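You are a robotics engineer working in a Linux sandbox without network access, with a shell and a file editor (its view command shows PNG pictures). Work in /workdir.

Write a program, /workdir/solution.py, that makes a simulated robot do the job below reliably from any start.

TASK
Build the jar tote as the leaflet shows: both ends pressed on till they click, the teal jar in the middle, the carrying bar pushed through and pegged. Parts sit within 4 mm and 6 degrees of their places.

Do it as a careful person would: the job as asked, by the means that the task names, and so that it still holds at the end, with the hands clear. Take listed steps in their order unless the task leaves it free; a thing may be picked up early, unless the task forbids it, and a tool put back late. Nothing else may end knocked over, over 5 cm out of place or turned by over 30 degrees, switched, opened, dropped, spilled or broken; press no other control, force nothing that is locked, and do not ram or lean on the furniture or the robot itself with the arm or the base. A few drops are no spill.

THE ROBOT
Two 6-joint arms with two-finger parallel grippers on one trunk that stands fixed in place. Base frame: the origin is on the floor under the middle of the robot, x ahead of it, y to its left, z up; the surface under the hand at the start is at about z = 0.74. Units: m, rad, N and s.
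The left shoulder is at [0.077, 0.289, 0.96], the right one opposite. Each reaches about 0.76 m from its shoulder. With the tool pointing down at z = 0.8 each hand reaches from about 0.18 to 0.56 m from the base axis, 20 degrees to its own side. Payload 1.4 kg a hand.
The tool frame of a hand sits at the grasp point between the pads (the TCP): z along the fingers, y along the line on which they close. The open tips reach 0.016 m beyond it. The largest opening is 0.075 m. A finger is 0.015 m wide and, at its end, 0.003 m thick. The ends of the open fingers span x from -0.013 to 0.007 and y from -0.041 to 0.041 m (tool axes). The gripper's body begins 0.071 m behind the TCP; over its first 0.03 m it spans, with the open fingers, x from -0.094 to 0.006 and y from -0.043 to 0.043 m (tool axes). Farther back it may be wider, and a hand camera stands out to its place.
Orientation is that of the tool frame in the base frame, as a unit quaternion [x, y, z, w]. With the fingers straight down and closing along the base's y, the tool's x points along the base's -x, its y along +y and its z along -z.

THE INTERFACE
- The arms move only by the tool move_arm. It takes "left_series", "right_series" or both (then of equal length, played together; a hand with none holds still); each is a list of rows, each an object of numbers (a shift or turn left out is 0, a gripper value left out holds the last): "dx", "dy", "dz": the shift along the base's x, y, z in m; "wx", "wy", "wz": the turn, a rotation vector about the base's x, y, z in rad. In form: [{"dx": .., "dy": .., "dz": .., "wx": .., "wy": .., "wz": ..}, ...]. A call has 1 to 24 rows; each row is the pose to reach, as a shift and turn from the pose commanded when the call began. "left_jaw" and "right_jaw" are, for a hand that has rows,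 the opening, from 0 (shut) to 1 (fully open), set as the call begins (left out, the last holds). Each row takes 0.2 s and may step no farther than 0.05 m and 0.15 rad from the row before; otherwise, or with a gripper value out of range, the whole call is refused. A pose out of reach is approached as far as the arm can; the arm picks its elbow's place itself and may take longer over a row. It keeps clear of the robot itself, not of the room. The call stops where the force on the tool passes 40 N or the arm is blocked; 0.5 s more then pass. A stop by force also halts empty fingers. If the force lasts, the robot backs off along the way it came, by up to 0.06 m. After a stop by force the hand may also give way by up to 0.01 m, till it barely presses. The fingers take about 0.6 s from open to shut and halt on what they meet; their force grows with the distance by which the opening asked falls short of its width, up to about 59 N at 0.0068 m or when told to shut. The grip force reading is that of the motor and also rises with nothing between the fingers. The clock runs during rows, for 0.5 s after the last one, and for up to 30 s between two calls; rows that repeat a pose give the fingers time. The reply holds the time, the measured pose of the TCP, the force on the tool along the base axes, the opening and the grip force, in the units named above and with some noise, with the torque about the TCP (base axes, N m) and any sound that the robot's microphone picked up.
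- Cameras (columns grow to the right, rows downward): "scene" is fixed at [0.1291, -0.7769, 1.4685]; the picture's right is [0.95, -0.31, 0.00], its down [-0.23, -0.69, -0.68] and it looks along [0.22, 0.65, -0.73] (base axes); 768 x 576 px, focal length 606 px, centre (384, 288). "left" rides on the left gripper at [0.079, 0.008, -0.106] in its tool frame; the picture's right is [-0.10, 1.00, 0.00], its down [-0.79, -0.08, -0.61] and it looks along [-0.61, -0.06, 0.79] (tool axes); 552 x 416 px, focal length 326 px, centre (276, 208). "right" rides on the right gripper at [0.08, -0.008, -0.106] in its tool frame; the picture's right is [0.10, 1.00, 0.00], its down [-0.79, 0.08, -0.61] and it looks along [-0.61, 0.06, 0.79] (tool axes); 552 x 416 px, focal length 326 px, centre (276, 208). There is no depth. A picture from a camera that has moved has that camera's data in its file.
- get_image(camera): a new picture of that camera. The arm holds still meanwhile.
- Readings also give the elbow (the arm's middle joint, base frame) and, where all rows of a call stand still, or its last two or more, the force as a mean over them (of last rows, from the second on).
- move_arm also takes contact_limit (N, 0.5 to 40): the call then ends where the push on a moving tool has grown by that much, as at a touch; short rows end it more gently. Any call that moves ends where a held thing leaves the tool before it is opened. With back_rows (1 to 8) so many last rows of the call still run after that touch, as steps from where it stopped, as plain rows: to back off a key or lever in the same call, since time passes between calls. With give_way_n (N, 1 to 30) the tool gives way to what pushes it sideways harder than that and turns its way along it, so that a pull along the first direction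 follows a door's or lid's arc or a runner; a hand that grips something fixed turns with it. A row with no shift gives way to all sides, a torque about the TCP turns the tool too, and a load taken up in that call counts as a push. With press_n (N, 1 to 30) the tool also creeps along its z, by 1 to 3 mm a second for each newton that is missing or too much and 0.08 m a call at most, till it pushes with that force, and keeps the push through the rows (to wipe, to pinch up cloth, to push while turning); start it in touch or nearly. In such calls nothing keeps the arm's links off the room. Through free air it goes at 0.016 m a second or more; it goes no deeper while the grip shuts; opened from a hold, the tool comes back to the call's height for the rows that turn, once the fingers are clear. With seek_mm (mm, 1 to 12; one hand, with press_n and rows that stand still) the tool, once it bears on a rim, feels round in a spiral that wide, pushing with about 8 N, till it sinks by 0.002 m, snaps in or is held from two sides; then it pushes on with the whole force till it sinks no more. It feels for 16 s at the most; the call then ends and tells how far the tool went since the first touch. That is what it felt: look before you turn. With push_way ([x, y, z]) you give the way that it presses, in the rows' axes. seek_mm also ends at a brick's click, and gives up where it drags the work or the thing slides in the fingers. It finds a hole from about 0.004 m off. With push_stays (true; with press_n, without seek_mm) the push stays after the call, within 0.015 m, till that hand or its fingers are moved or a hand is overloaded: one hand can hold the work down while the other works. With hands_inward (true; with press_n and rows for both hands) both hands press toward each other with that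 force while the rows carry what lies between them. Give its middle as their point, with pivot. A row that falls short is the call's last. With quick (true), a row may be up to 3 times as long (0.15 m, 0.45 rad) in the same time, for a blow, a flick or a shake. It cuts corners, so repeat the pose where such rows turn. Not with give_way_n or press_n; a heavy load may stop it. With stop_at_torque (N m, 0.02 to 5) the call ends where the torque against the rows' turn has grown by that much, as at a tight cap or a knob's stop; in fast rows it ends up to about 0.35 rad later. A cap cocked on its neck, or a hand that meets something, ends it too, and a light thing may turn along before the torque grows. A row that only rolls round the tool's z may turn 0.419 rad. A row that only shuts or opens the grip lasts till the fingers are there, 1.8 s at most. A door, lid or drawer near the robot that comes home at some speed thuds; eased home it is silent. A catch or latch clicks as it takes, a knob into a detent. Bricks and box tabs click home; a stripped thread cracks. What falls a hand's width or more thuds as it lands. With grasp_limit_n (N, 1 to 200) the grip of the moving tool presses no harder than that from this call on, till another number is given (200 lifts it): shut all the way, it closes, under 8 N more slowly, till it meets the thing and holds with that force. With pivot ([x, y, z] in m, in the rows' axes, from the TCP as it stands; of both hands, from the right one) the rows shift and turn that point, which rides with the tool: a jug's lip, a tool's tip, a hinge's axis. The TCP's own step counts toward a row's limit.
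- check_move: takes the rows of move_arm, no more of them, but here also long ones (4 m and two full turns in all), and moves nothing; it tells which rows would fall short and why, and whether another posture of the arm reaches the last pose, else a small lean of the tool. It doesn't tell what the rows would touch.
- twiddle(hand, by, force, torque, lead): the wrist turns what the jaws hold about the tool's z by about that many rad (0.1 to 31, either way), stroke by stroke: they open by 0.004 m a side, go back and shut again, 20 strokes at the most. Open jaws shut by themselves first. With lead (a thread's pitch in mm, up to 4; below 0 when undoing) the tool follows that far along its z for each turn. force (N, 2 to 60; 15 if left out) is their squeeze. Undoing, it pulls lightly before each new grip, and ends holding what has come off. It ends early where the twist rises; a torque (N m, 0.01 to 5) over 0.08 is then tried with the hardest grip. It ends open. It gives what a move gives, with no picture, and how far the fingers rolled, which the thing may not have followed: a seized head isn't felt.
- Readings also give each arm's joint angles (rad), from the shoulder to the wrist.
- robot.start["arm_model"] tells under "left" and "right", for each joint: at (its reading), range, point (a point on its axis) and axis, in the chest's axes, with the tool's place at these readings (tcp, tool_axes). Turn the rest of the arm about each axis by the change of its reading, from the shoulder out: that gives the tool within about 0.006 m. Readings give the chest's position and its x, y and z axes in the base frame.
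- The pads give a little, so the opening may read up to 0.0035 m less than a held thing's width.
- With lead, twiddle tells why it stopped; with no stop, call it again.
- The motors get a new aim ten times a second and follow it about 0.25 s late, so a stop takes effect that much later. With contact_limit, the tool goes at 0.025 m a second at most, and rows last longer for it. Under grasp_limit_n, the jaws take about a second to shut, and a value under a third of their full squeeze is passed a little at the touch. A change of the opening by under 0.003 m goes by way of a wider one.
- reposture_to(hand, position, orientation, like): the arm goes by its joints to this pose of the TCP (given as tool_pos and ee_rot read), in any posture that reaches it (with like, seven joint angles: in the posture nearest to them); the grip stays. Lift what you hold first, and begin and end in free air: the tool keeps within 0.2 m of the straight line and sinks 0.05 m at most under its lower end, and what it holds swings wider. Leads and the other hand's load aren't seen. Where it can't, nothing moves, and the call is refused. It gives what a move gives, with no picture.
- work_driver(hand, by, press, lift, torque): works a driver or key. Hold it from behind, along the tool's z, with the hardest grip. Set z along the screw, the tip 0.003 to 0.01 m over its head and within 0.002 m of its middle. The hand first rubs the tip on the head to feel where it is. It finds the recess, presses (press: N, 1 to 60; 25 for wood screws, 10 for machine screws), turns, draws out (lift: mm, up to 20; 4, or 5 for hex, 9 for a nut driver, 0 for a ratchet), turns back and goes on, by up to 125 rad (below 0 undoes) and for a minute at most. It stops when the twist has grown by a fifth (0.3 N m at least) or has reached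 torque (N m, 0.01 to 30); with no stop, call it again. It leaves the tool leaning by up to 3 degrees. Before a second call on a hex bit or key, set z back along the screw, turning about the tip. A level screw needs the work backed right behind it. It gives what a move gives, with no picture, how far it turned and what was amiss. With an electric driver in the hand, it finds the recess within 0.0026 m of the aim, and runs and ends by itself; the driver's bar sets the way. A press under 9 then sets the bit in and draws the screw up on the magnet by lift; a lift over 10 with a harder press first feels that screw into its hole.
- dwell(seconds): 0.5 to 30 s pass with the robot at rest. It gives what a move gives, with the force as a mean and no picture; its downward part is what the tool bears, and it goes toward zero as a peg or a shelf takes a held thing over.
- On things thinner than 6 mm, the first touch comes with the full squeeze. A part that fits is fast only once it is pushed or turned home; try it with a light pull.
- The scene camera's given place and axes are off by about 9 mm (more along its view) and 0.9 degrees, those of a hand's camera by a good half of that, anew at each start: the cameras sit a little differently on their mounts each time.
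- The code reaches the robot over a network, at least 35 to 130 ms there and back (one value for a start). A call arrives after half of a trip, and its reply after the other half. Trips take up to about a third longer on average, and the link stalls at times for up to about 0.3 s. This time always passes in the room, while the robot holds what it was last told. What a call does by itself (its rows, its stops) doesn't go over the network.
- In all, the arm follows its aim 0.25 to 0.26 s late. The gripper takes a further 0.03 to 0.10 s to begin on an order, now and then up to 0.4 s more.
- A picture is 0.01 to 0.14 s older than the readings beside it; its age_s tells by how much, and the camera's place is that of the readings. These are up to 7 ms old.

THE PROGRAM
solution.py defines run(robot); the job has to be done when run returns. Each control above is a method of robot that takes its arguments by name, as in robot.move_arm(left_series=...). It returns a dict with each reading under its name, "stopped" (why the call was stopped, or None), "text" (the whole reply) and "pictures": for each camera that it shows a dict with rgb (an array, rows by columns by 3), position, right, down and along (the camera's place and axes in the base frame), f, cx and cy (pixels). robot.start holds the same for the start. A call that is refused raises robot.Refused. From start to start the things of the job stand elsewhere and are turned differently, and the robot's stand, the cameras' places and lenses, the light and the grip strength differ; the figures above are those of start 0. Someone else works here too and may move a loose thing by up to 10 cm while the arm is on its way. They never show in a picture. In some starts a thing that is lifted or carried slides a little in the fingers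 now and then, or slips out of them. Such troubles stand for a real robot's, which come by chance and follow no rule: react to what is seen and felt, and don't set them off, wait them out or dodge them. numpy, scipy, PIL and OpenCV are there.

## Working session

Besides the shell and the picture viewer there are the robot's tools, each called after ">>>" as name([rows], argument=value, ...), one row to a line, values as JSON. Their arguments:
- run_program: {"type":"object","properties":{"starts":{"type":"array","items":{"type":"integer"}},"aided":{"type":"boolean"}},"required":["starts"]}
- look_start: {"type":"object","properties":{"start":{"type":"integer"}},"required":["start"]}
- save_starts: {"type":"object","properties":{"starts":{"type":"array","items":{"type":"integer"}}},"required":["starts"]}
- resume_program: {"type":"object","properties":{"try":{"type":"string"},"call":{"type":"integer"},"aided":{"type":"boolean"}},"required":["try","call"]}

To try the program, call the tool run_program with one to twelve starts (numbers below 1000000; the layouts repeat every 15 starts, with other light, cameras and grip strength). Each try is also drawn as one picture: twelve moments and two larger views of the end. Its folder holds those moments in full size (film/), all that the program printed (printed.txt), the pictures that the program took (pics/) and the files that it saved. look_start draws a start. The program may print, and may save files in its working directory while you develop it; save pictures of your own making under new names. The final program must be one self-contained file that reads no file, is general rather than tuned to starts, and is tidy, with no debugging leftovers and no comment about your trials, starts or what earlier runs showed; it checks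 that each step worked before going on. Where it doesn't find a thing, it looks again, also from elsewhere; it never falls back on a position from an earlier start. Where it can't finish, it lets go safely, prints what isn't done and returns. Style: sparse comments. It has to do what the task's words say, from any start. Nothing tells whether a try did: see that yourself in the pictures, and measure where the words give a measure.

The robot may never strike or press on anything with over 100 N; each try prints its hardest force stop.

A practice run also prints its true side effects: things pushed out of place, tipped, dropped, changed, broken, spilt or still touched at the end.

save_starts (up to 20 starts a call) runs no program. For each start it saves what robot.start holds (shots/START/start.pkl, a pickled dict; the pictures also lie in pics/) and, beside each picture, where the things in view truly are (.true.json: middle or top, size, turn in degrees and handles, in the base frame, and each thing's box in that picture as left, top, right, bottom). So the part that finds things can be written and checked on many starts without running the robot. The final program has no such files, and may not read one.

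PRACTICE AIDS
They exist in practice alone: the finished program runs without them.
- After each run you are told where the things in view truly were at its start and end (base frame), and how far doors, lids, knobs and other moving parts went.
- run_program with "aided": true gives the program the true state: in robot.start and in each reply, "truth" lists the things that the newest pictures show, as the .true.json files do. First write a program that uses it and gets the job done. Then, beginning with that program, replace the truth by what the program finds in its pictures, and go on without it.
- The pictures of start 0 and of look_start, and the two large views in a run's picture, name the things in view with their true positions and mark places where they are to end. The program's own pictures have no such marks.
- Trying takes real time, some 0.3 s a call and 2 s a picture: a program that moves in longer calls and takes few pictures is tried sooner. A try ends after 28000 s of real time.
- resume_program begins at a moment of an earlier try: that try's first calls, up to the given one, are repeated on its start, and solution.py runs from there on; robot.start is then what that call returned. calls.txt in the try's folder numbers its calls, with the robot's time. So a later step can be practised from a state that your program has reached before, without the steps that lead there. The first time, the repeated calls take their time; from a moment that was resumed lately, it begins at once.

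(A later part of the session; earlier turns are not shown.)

>>> run_program(starts=[285,286,288,300,301,304], aided=true)

```text
start 285: the program ran to its end; ended at 290 s after 130 calls; force stops 0; side effects: none; picture: runs/049_start285/film.png
truly, at the start (base frame, m): tote floor middle [0.384, -0.024, 0.751], turned -91.0 degrees; turned peg middle [0.24, -0.507, 0.766], turned 113.0 degrees; turned peg middle [0.31, -0.492, 0.766], turned 152.0 degrees; side slat middle [0.481, -0.038, 0.754], turned -93.0 degrees; side slat middle [0.293, 0.004, 0.754], turned -90.0 degrees; side slat middle [0.237, 0.205, 0.754], turned -94.0 degrees; side slat middle [0.396, 0.268, 0.754], turned 96.0 degrees; painted jar middle [0.447, -0.324, 0.77], turned -41.0 degrees; painted jar middle [0.257, -0.313, 0.77], turned 3.0 degrees; painted jar middle [0.33, -0.315, 0.77], turned -101.0 degrees; carrying bar middle [0.402, -0.235, 0.748], turned -5.0 degrees; tote end middle [0.519, 0.258, 0.833], turned -99.0 degrees; tote end middle [0.508, 0.189, 0.833], turned -99.0 degrees; peg block middle [0.295, -0.405, 0.754], turned -90.0 degrees; small pink t-shirt middle [0.372, -0.606, 0.766]; slotted stand middle [0.513, 0.224, 0.758], turned -99.0 degrees
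truly, at the end (base frame, m): tote floor middle [0.384, -0.024, 0.751], turned -91.0 degrees; turned peg middle [0.24, -0.507, 0.766], turned 113.0 degrees; turned peg middle [0.31, -0.492, 0.766], turned 152.0 degrees; side slat middle [0.481, -0.038, 0.754], turned -93.0 degrees; side slat middle [0.293, 0.004, 0.754], turned -90.0 degrees; side slat middle [0.237, 0.205, 0.754], turned -94.0 degrees; side slat middle [0.396, 0.268, 0.754], turned 96.0 degrees; painted jar middle [0.447, -0.324, 0.77], turned -41.0 degrees; painted jar middle [0.257, -0.313, 0.77], turned 3.0 degrees; painted jar middle [0.33, -0.315, 0.77], turned -101.0 degrees; carrying bar middle [0.402, -0.235, 0.748], turned -5.0 degrees; tote end middle [0.519, 0.258, 0.833], turned -99.0 degrees; tote end middle [0.382, -0.139, 0.838], turned 90.0 degrees; peg block middle [0.295, -0.405, 0.754], turned -90.0 degrees; small pink t-shirt middle [0.372, -0.606, 0.766]; slotted stand middle [0.513, 0.224, 0.758], turned -99.0 degrees
39 TROUBLE dev drop
122 UNDONE ['end', 'lower slat', 'lower slat', 'upper slat', 'upper slat', 'jar', 'teal jar', 'jar',  troubles 1 MB 198

start 286: the program ran to its end; ended at 311 s after 139 calls; force stops 0; side effects: none; picture: runs/049_start286/film.png
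truly, at the start (base frame, m): tote floor middle [0.439, -0.076, 0.751], turned -82.0 degrees; turned peg middle [0.328, -0.275, 0.766], turned 73.0 degrees; turned peg middle [0.282, -0.466, 0.766], turned -100.0 degrees; side slat middle [0.576, -0.059, 0.754], turned -89.0 degrees; side slat middle [0.62, -0.039, 0.754], turned -92.0 degrees; side slat middle [0.294, 0.154, 0.754], turned 87.0 degrees; side slat middle [0.353, 0.271, 0.754], turned 94.0 degrees; painted jar middle [0.592, -0.336, 0.77], turned 25.0 degrees; painted jar middle [0.329, -0.33, 0.77], turned 2.0 degrees; painted jar middle [0.484, -0.337, 0.77], turned 36.0 degrees; carrying bar middle [0.463, -0.24, 0.748], turned 1.0 degrees; tote end middle [0.517, 0.255, 0.833], turned -53.0 degrees; tote end middle [0.559, 0.199, 0.833], turned -53.0 degrees; peg block middle [0.345, -0.405, 0.754], turned -90.0 degrees; slotted stand middle [0.538, 0.227, 0.758], turned -53.0 degrees
truly, at the end (base frame, m): tote floor middle [0.439, -0.077, 0.751], turned -82.0 degrees; turned peg middle [0.328, -0.275, 0.766], turned 73.0 degrees; turned peg middle [0.282, -0.466, 0.766], turned -100.0 degrees; side slat middle [0.576, -0.059, 0.754], turned -89.0 degrees; side slat middle [0.62, -0.039, 0.754], turned -92.0 degrees; side slat middle [0.294, 0.154, 0.754], turned 87.0 degrees; side slat middle [0.353, 0.271, 0.754], turned 94.0 degrees; painted jar middle [0.592, -0.336, 0.77], turned 25.0 degrees; painted jar middle [0.329, -0.33, 0.77], turned 2.0 degrees; painted jar middle [0.484, -0.337, 0.77], turned 36.0 degrees; carrying bar middle [0.463, -0.24, 0.748], turned 1.0 degrees; tote end middle [0.455, -0.19, 0.838], turned -82.0 degrees; tote end middle [0.559, 0.199, 0.833], turned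 -53.0 degrees; peg block middle [0.345, -0.405, 0.754], turned -90.0 degrees; small pink t-shirt middle [0.422, -0.606, 0.766]; slotted stand middle [0.538, 0.227, 0.758], turned -53.0 degrees
45 TROUBLE dev drop
131 UNDONE ['end', 'lower slat', 'lower slat', 'upper slat', 'upper slat', 'jar', 'teal jar', 'jar',  troubles 1 MB 207

start 288: the program ran to its end; ended at 188 s after 97 calls; force stops 0; side effects: none; picture: runs/049_start288/film.png
truly, at the start (base frame, m): tote floor middle [0.454, -0.069, 0.751], turned -87.0 degrees; turned peg middle [0.329, -0.458, 0.766], turned 49.0 degrees; turned peg middle [0.348, -0.393, 0.772], turned 9.0 degrees; side slat middle [0.555, -0.078, 0.754], turned -86.0 degrees; side slat middle [0.599, -0.042, 0.754], turned -87.0 degrees; side slat middle [0.326, 0.135, 0.754], turned 102.0 degrees; side slat middle [0.532, 0.343, 0.754], turned -14.0 degrees; painted jar middle [0.561, -0.305, 0.77], turned 49.0 degrees; painted jar middle [0.331, -0.308, 0.77], turned -32.0 degrees; painted jar middle [0.445, -0.321, 0.77], turned 31.0 degrees; carrying bar middle [0.418, -0.243, 0.748], turned 1.0 degrees; tote end middle [0.555, 0.226, 0.833], turned -107.0 degrees; tote end middle [0.534, 0.16, 0.833], turned -107.0 degrees; slotted stand middle [0.545, 0.193, 0.758], turned -107.0 degrees; peg block middle [0.322, -0.397, 0.754], turned -81.0 degrees
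truly, at the end (base frame, m): tote floor middle [0.454, -0.069, 0.751], turned -87.0 degrees; turned peg middle [0.329, -0.458, 0.766], turned 49.0 degrees; turned peg middle [0.348, -0.393, 0.772], turned 9.0 degrees; side slat middle [0.555, -0.078, 0.754], turned -86.0 degrees; side slat middle [0.599, -0.042, 0.754], turned -87.0 degrees; side slat middle [0.326, 0.135, 0.754], turned 102.0 degrees; side slat middle [0.532, 0.343, 0.754], turned -14.0 degrees; painted jar middle [0.561, -0.305, 0.77], turned 49.0 degrees; painted jar middle [0.331, -0.308, 0.77], turned -32.0 degrees; painted jar middle [0.445, -0.321, 0.77], turned 31.0 degrees; carrying bar middle [0.418, -0.243, 0.748], turned 1.0 degrees; tote end middle [0.553, 0.223, 0.833], turned -107.0 degrees; tote end middle [0.46, -0.183, 0.838], turned 93.0 degrees; peg block middle [0.322, -0.397, 0.754], turned -81.0 degrees; small pink t-shirt middle [0.422, -0.606, 0.766]; slotted stand middle [0.543, 0.189, 0.758], turned -107.0 degrees
42 TROUBLE dev drop
89 UNDONE ['end', 'lower slat', 'lower slat', 'upper slat', 'upper slat', 'jar', 'teal jar', 'jar',  troubles 1 MB 156

start 300: the program ran to its end; ended at 347 s after 165 calls; force stops 0; side effects: none; picture: runs/049_start300/film.png
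truly, at the start (base frame, m): tote floor middle [0.384, -0.024, 0.751], turned -91.0 degrees; turned peg middle [0.24, -0.507, 0.766], turned 113.0 degrees; turned peg middle [0.31, -0.492, 0.766], turned 152.0 degrees; side slat middle [0.481, -0.038, 0.754], turned -93.0 degrees; side slat middle [0.293, 0.004, 0.754], turned -90.0 degrees; side slat middle [0.396, 0.268, 0.754], turned 96.0 degrees; painted jar middle [0.447, -0.324, 0.77], turned -41.0 degrees; painted jar middle [0.257, -0.313, 0.77], turned 3.0 degrees; painted jar middle [0.33, -0.315, 0.77], turned -101.0 degrees; carrying bar middle [0.402, -0.235, 0.748], turned -5.0 degrees; tote end middle [0.519, 0.258, 0.833], turned -99.0 degrees; tote end middle [0.508, 0.189, 0.833], turned -99.0 degrees; peg block middle [0.295, -0.405, 0.754], turned -90.0 degrees; small pink t-shirt middle [0.372, -0.606, 0.766]; slotted stand middle [0.513, 0.224, 0.758], turned -99.0 degrees; leaflet middle [0.713, 0.013, 0.873], turned -87.0 degrees
truly, at the end (base frame, m): tote floor middle [0.381, -0.025, 0.751], turned -90.0 degrees; turned peg middle [0.24, -0.507, 0.766], turned 113.0 degrees; turned peg middle [0.31, -0.492, 0.766], turned 152.0 degrees; side slat middle [0.481, -0.038, 0.754], turned -93.0 degrees; side slat middle [0.293, 0.004, 0.754], turned -90.0 degrees; side slat middle [0.396, 0.268, 0.754], turned 96.0 degrees; painted jar middle [0.447, -0.324, 0.77], turned -41.0 degrees; painted jar middle [0.257, -0.313, 0.77], turned 3.0 degrees; painted jar middle [0.33, -0.315, 0.77], turned -101.0 degrees; carrying bar middle [0.402, -0.235, 0.748], turned -5.0 degrees; tote end middle [0.38, 0.09, 0.838], turned -90.0 degrees; tote end middle [0.381, -0.14, 0.838], turned -89.0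 degrees; peg block middle [0.295, -0.405, 0.754], turned -90.0 degrees; small pink t-shirt middle [0.372, -0.606, 0.766]; slotted stand middle [0.513, 0.224, 0.758], turned -99.0 degrees
70 TROUBLE dev drop
157 UNDONE ['lower slat', 'lower slat', 'upper slat', 'upper slat', 'jar', 'teal jar', 'jar', "bar's  troubles 1 MB 200

start 301: the program ran to its end; ended at 942 s after 464 calls; force stops 0; side effects: tt end0 is still touched; tt end1 does not stay where it was left; picture: runs/049_start301/film.png
truly, at the start (base frame, m): tote floor middle [0.439, -0.076, 0.751], turned -82.0 degrees; turned peg middle [0.328, -0.275, 0.766], turned 73.0 degrees; turned peg middle [0.282, -0.466, 0.766], turned -100.0 degrees; side slat middle [0.576, -0.059, 0.754], turned -89.0 degrees; side slat middle [0.62, -0.039, 0.754], turned -92.0 degrees; side slat middle [0.294, 0.154, 0.754], turned 87.0 degrees; side slat middle [0.353, 0.271, 0.754], turned 94.0 degrees; painted jar middle [0.592, -0.336, 0.77], turned 25.0 degrees; painted jar middle [0.329, -0.33, 0.77], turned 2.0 degrees; painted jar middle [0.484, -0.337, 0.77], turned 36.0 degrees; carrying bar middle [0.463, -0.24, 0.748], turned 1.0 degrees; tote end middle [0.517, 0.255, 0.833], turned -53.0 degrees; tote end middle [0.559, 0.199, 0.833], turned -53.0 degrees; slotted stand middle [0.538, 0.227, 0.758], turned -53.0 degrees; peg block middle [0.345, -0.405, 0.754], turned -90.0 degrees
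truly, at the end (base frame, m): tote floor middle [0.309, 0.049, 0.786], turned 143.0 degrees; turned peg middle [0.328, -0.275, 0.766], turned 73.0 degrees; turned peg middle [0.282, -0.466, 0.766], turned -100.0 degrees; side slat middle [0.576, -0.059, 0.754], turned -89.0 degrees; side slat middle [0.62, -0.039, 0.754], turned -92.0 degrees; side slat middle [0.305, 0.154, 0.754], turned 87.0 degrees; side slat middle [0.353, 0.271, 0.754], turned 94.0 degrees; painted jar middle [0.592, -0.336, 0.77], turned 25.0 degrees; painted jar middle [0.329, -0.33, 0.77], turned 2.0 degrees; painted jar middle [0.41, -0.33, 0.77], turned 63.0 degrees; carrying bar middle [0.463, -0.24, 0.748], turned 1.0 degrees; tote end middle [0.191, 0.117, 0.832], turned 143.0 degrees; peg block middle [0.345, -0.405, 0.754], turned -90.0 degrees; small pink t-shirt middle [0.422, -0.606, 0.766]; slotted stand middle [0.538, 0.227, 0.758], turned -53.0 degrees
79 TROUBLE dev drop
189 TROUBLE the floor is not in sight
226 TROUBLE the floor is not in sight
263 TROUBLE the floor is not in sight
299 TROUBLE the floor is not in sight
336 TROUBLE the floor is not in sight
372 TROUBLE the floor is not in sight
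409 TROUBLE the floor is not in sight
445 TROUBLE the floor is not in sight
456 UNDONE ['end', 'lower slat', 'lower slat', 'upper slat', 'upper slat', 'jar', 'teal jar', 'jar',  troubles 9 MB 202

start 304: the program ran to its end; ended at 405 s after 188 calls; force stops 0; side effects: none; picture: runs/049_start304/film.png
truly, at the start (base frame, m): tote floor middle [0.384, 0.016, 0.751], turned -128.0 degrees; turned peg middle [0.266, -0.309, 0.766], turned 137.0 degrees; turned peg middle [0.273, -0.195, 0.766], turned 57.0 degrees; side slat middle [0.551, 0.039, 0.754], turned -83.0 degrees; side slat middle [0.596, 0.052, 0.754], turned -90.0 degrees; side slat middle [0.301, 0.316, 0.754], turned -82.0 degrees; side slat middle [0.417, 0.303, 0.754], turned -93.0 degrees; painted jar middle [0.51, -0.255, 0.77], turned -29.0 degrees; painted jar middle [0.327, -0.214, 0.77], turned -10.0 degrees; painted jar middle [0.406, -0.233, 0.77], turned -2.0 degrees; carrying bar middle [0.45, -0.146, 0.748], turned -1.0 degrees; tote end middle [0.521, 0.389, 0.833], turned -92.0 degrees; tote end middle [0.519, 0.319, 0.833], turned -92.0 degrees; peg block middle [0.345, -0.305, 0.754], turned -90.0 degrees; slotted stand middle [0.52, 0.354, 0.758], turned -92.0 degrees
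truly, at the end (base frame, m): tote floor middle [0.384, 0.016, 0.751], turned -128.0 degrees; turned peg middle [0.266, -0.309, 0.766], turned 137.0 degrees; turned peg middle [0.273, -0.195, 0.766], turned 57.0 degrees; side slat middle [0.551, 0.039, 0.754], turned -83.0 degrees; side slat middle [0.596, 0.052, 0.754], turned -90.0 degrees; side slat middle [0.301, 0.316, 0.754], turned -82.0 degrees; side slat middle [0.417, 0.303, 0.754], turned -93.0 degrees; painted jar middle [0.51, -0.255, 0.77], turned -29.0 degrees; painted jar middle [0.327, -0.214, 0.77], turned -10.0 degrees; carrying bar middle [0.45, -0.146, 0.748], turned -1.0 degrees; tote end middle [0.455, 0.107, 0.838], turned -128.0 degrees; tote end middle [0.313, -0.074, 0.838], turned -128.0 degrees; small pink t-shirt middle [0.422, -0.506, 0.766]
67 TROUBLE dev drop
126 TROUBLE the end is not where it was
180 UNDONE ['lower slat', 'lower slat', 'upper slat', 'upper slat', 'jar', 'teal jar', 'jar', "bar's  troubles 2 MB 203
```

```bash
cd /workdir; cp final_045.py solution.py; for d in runs/049_*; do echo $d; sed -n '/DROP/,$p' $d/live.txt | grep "DROP\|after\|found\|plan\|TROUBLE\|verified\|regrasp\|lost" | cut -c1-150 | head -16; done
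```

```text
runs/049_start285
[37 t77 c16] DROP end 25 25 [ 0.38 -0.14  0.87]
[38 t79 c16]    after [ 0.37 -0.15  0.96] [([0.519, 0.258, 0.833], 0), ([0.361, -0.042, 0.766], 90)]
[39 t82 c16]    after [ 0.37 -0.15  0.96] [([0.519, 0.258, 0.833], 0), ([0.361, -0.042, 0.766], 90)]
[39 t82 c16] TROUBLE dev drop
[39 t82 c16] lost end [ 0.38 -0.14  0.87]
[40 t88 c16]    after [ 0.37 -0.14  1.03] [([0.519, 0.258, 0.833], 0), ([0.361, -0.042, 0.766], 90)]
[41 t93 c16]    after [0.31 0.29 1.02] [([0.519, 0.258, 0.833], 0), ([0.361, -0.042, 0.766], 90)]
[73 t176 c46] found end [ 0.36 -0.05  0.77] [-1.  0.  0.] 1.01 0.99 178 merit 0.09 1
[79 t194 c48] verified end 2 0 0.2667 [ 0.36 -0.05  0.77] [-1.  0.  0.]
[79 t194 c52] plan end 12.04 left [  3.94   0.   133.69] [-0.98  0.   -0.17] tip 0
[90 t221 c55] regrasp 0 3.46 7.9 92
runs/049_start286
[43 t100 c22] DROP end 37 37 [ 0.46 -0.19  0.87]
[44 t102 c22]    after [ 0.45 -0.18  0.94] [([0.442, -0.099, 0.766], 90), ([0.559, 0.199, 0.833], 0)]
[45 t105 c22]    after [ 0.45 -0.18  0.94] [([0.442, -0.099, 0.766], 90), ([0.559, 0.199, 0.833], 0)]
[45 t105 c22] TROUBLE dev drop
[45 t105 c22] lost end [ 0.45 -0.19  0.87]
[46 t109 c22]    after [ 0.45 -0.18  0.96] [([0.442, -0.099, 0.766], 90), ([0.559, 0.199, 0.833], 0)]
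[47 t115 c22]    after [0.31 0.29 1.02] [([0.442, -0.099, 0.766], 90), ([0.559, 0.199, 0.833], 0)]
[78 t191 c49] found end [ 0.44 -0.1   0.77] [-1.  0.  0.] 0.96 0.96 178 merit 0.12 1
[84 t211 c52] verified end 2 0 0.2852 [ 0.44 -0.1   0.77] [-1.  0. -0.]
[84 t211 c56] plan end 12.56 right [ -4.   0. 157.] [ 1.  0. -0.] tip 0
[93 t232 c58] regrasp 0 inf 6.573 116
[101 t254 c59] plan end 1.172 right [  0.   0. 146.] [ 0.5   0.   -0.87] tip 0
runs/049_start288
[40 t82 c14] DROP end 30 30 [ 0.46 -0.18  0.87]
[41 t84 c14]    after [ 0.46 -0.19  0.93] [([0.553, 0.223, 0.833], 0), ([0.464, -0.264, 0.793], 67)]
[42 t87 c14]    after [ 0.46 -0.19  0.93] [([0.553, 0.223, 0.833], 0), ([0.464, -0.264, 0.793], 67)]
[42 t87 c14] TROUBLE dev drop
[42 t87 c14] lost end [ 0.46 -0.18  0.87]
[43 t91 c14]    after [ 0.46 -0.19  0.98] [([0.553, 0.223, 0.833], 0), ([0.464, -0.264, 0.793], 67)]
[44 t97 c14]    after [ 0.28 -0.18  1.04] [([0.553, 0.223, 0.833], 0), ([0.464, -0.264, 0.793], 67)]
[46 t100 c16] found end [ 0.47 -0.26  0.79] [-0.92 -0.    0.4 ] 1.00 0.96 195 merit 0.12 1
[51 t113 c18] verified end 2 0 0.2901 [ 0.47 -0.26  0.79] [-0.92 -0.    0.39]
[51 t113 c18] plan end 1.009 right [  0.   0. 146.] [ 0.64  0.   -0.77] tip 0
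runs/049_start300
[68 t131 c20] DROP end 23 23 [0.38 0.09 0.88]
[69 t133 c20]    after [0.38 0.08 0.96] [([0.384, 0.091, 0.839], 0), ([0.382, -0.139, 0.838], 0)]
[70 t136 c20]    after [0.38 0.08 0.96] [([0.383, 0.091, 0.839], 0), ([0.382, -0.139, 0.838], 0)]
[70 t136 c20] TROUBLE dev drop
[70 t136 c20] lost end [0.39 0.09 0.88]
[71 t141 c20]    after [0.38 0.09 1.05] [([0.383, 0.091, 0.839], 0), ([0.382, -0.139, 0.838], 0)]
[72 t145 c20]    after [0.27 0.17 1.04] [([0.383, 0.091, 0.839], 0), ([0.382, -0.139, 0.838], 0)]
[89 t186 c35] found end [0.38 0.09 0.84] [ 0.   -0.01  1.  ] 1.01 0.95 159 merit 0.09 1
[97 t211 c38] verified end 2 0 0.225 [0.38 0.09 0.84] [ 0.   -0.01  1.  ]
[97 t211 c41] plan end 9.46 right [  0.  14. 130.] [ 0. -1.  0.] tip 0
[109 t244 c42] lost stand [0.51 0.22 0.76]
[116 t265 c44] found stand [0.51 0.22 0.76] [0. 0. 1.] 0.95 0.85 288 merit 0.03 0
runs/049_start301
[77 t142 c18] DROP end 17 17 [0.42 0.04 0.87]
[78 t144 c18]    after [0.42 0.04 0.94] [([0.455, -0.19, 0.838], 0), ([0.424, 0.038, 0.839], 0)]
[79 t147 c18]    after [0.42 0.04 0.94] [([0.455, -0.19, 0.838], 0), ([0.423, 0.038, 0.838], 0)]
[79 t147 c18] TROUBLE dev drop
[79 t147 c18] lost end [0.42 0.03 0.88]
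[80 t152 c18]    after [0.42 0.04 1.03] [([0.455, -0.19, 0.838], 0), ([0.423, 0.038, 0.838], 0)]
[81 t158 c18]    after [0.26 0.15 1.03] [([0.455, -0.19, 0.838], 0), ([0.423, 0.038, 0.838], 0)]
[99 t203 c32] found end [0.42 0.04 0.84] [0. 0. 1.] 1.02 0.98 118 merit 0.10 1
[106 t222 c35] verified end 2 0 0.2386 [0.42 0.04 0.84] [0. 0. 1.]
[106 t222 c40] plan end 7.692 left [ 0. 25. 90.] [ 0.   -0.94 -0.34] tip 0
[116 t248 c41] lost jar [ 0.48 -0.34  0.77]
[130 t282 c50] found jar [ 0.39 -0.3   0.77] [0. 0. 1.] 1.00 0.93 84 merit 0.11 0.25
[134 t293 c52] verified jar 2 0 0.4377 [ 0.39 -0.3   0.77] [0. 0. 1.]
[134 t293 c54] regrasp 0 3.55 6.275 96
[151 t335 c55] lost floor [ 0.44 -0.08  0.75]
[151 t335 c55] lost slat [0.35 0.27 0.75]
runs/049_start304
[65 t125 c18] DROP end 22 22 [0.45 0.1  0.87]
[66 t127 c18]    after [0.45 0.1  0.96] [([0.398, 0.033, 0.766], 90), ([0.313, -0.074, 0.838], 0)]
[67 t130 c18]    after [0.46 0.1  0.96] [([0.398, 0.033, 0.766], 90), ([0.313, -0.074, 0.838], 0)]
[67 t130 c18] TROUBLE dev drop
[67 t130 c18] lost end [0.46 0.1  0.87]
[68 t136 c18]    after [0.46 0.11 1.04] [([0.398, 0.033, 0.766], 90), ([0.313, -0.074, 0.838], 0)]
[69 t141 c18]    after [0.26 0.16 1.04] [([0.398, 0.033, 0.766], 90), ([0.313, -0.074, 0.838], 0)]
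[98 t217 c47] found end [0.4  0.03 0.77] [-1. -0.  0.] 0.99 0.95 171 merit 0.12 1
[104 t236 c50] verified end 2 0 0.3091 [0.4  0.03 0.77] [-1. -0.  0.]
[104 t236 c51] plan end 16.8 left [ -3.76   0.   144.63] [0.94 0.   0.34] tip 0
[113 t256 c53] regrasp 0 inf inf 65
[113 t256 c54] regrasp 0.2 inf 1.722 95
[120 t274 c55] plan end 1.737 right [  0.   0. 146.] [ 0.94  0.   -0.34] tip 0
[126 t289 c55] TROUBLE the end is not where it was
[126 t289 c59] plan end 8.265 right [  3.94   0.   133.69] [-0.98  0.   -0.17] tip 0
[139 t316 c62] regrasp 0 3.467 7.764 77
```

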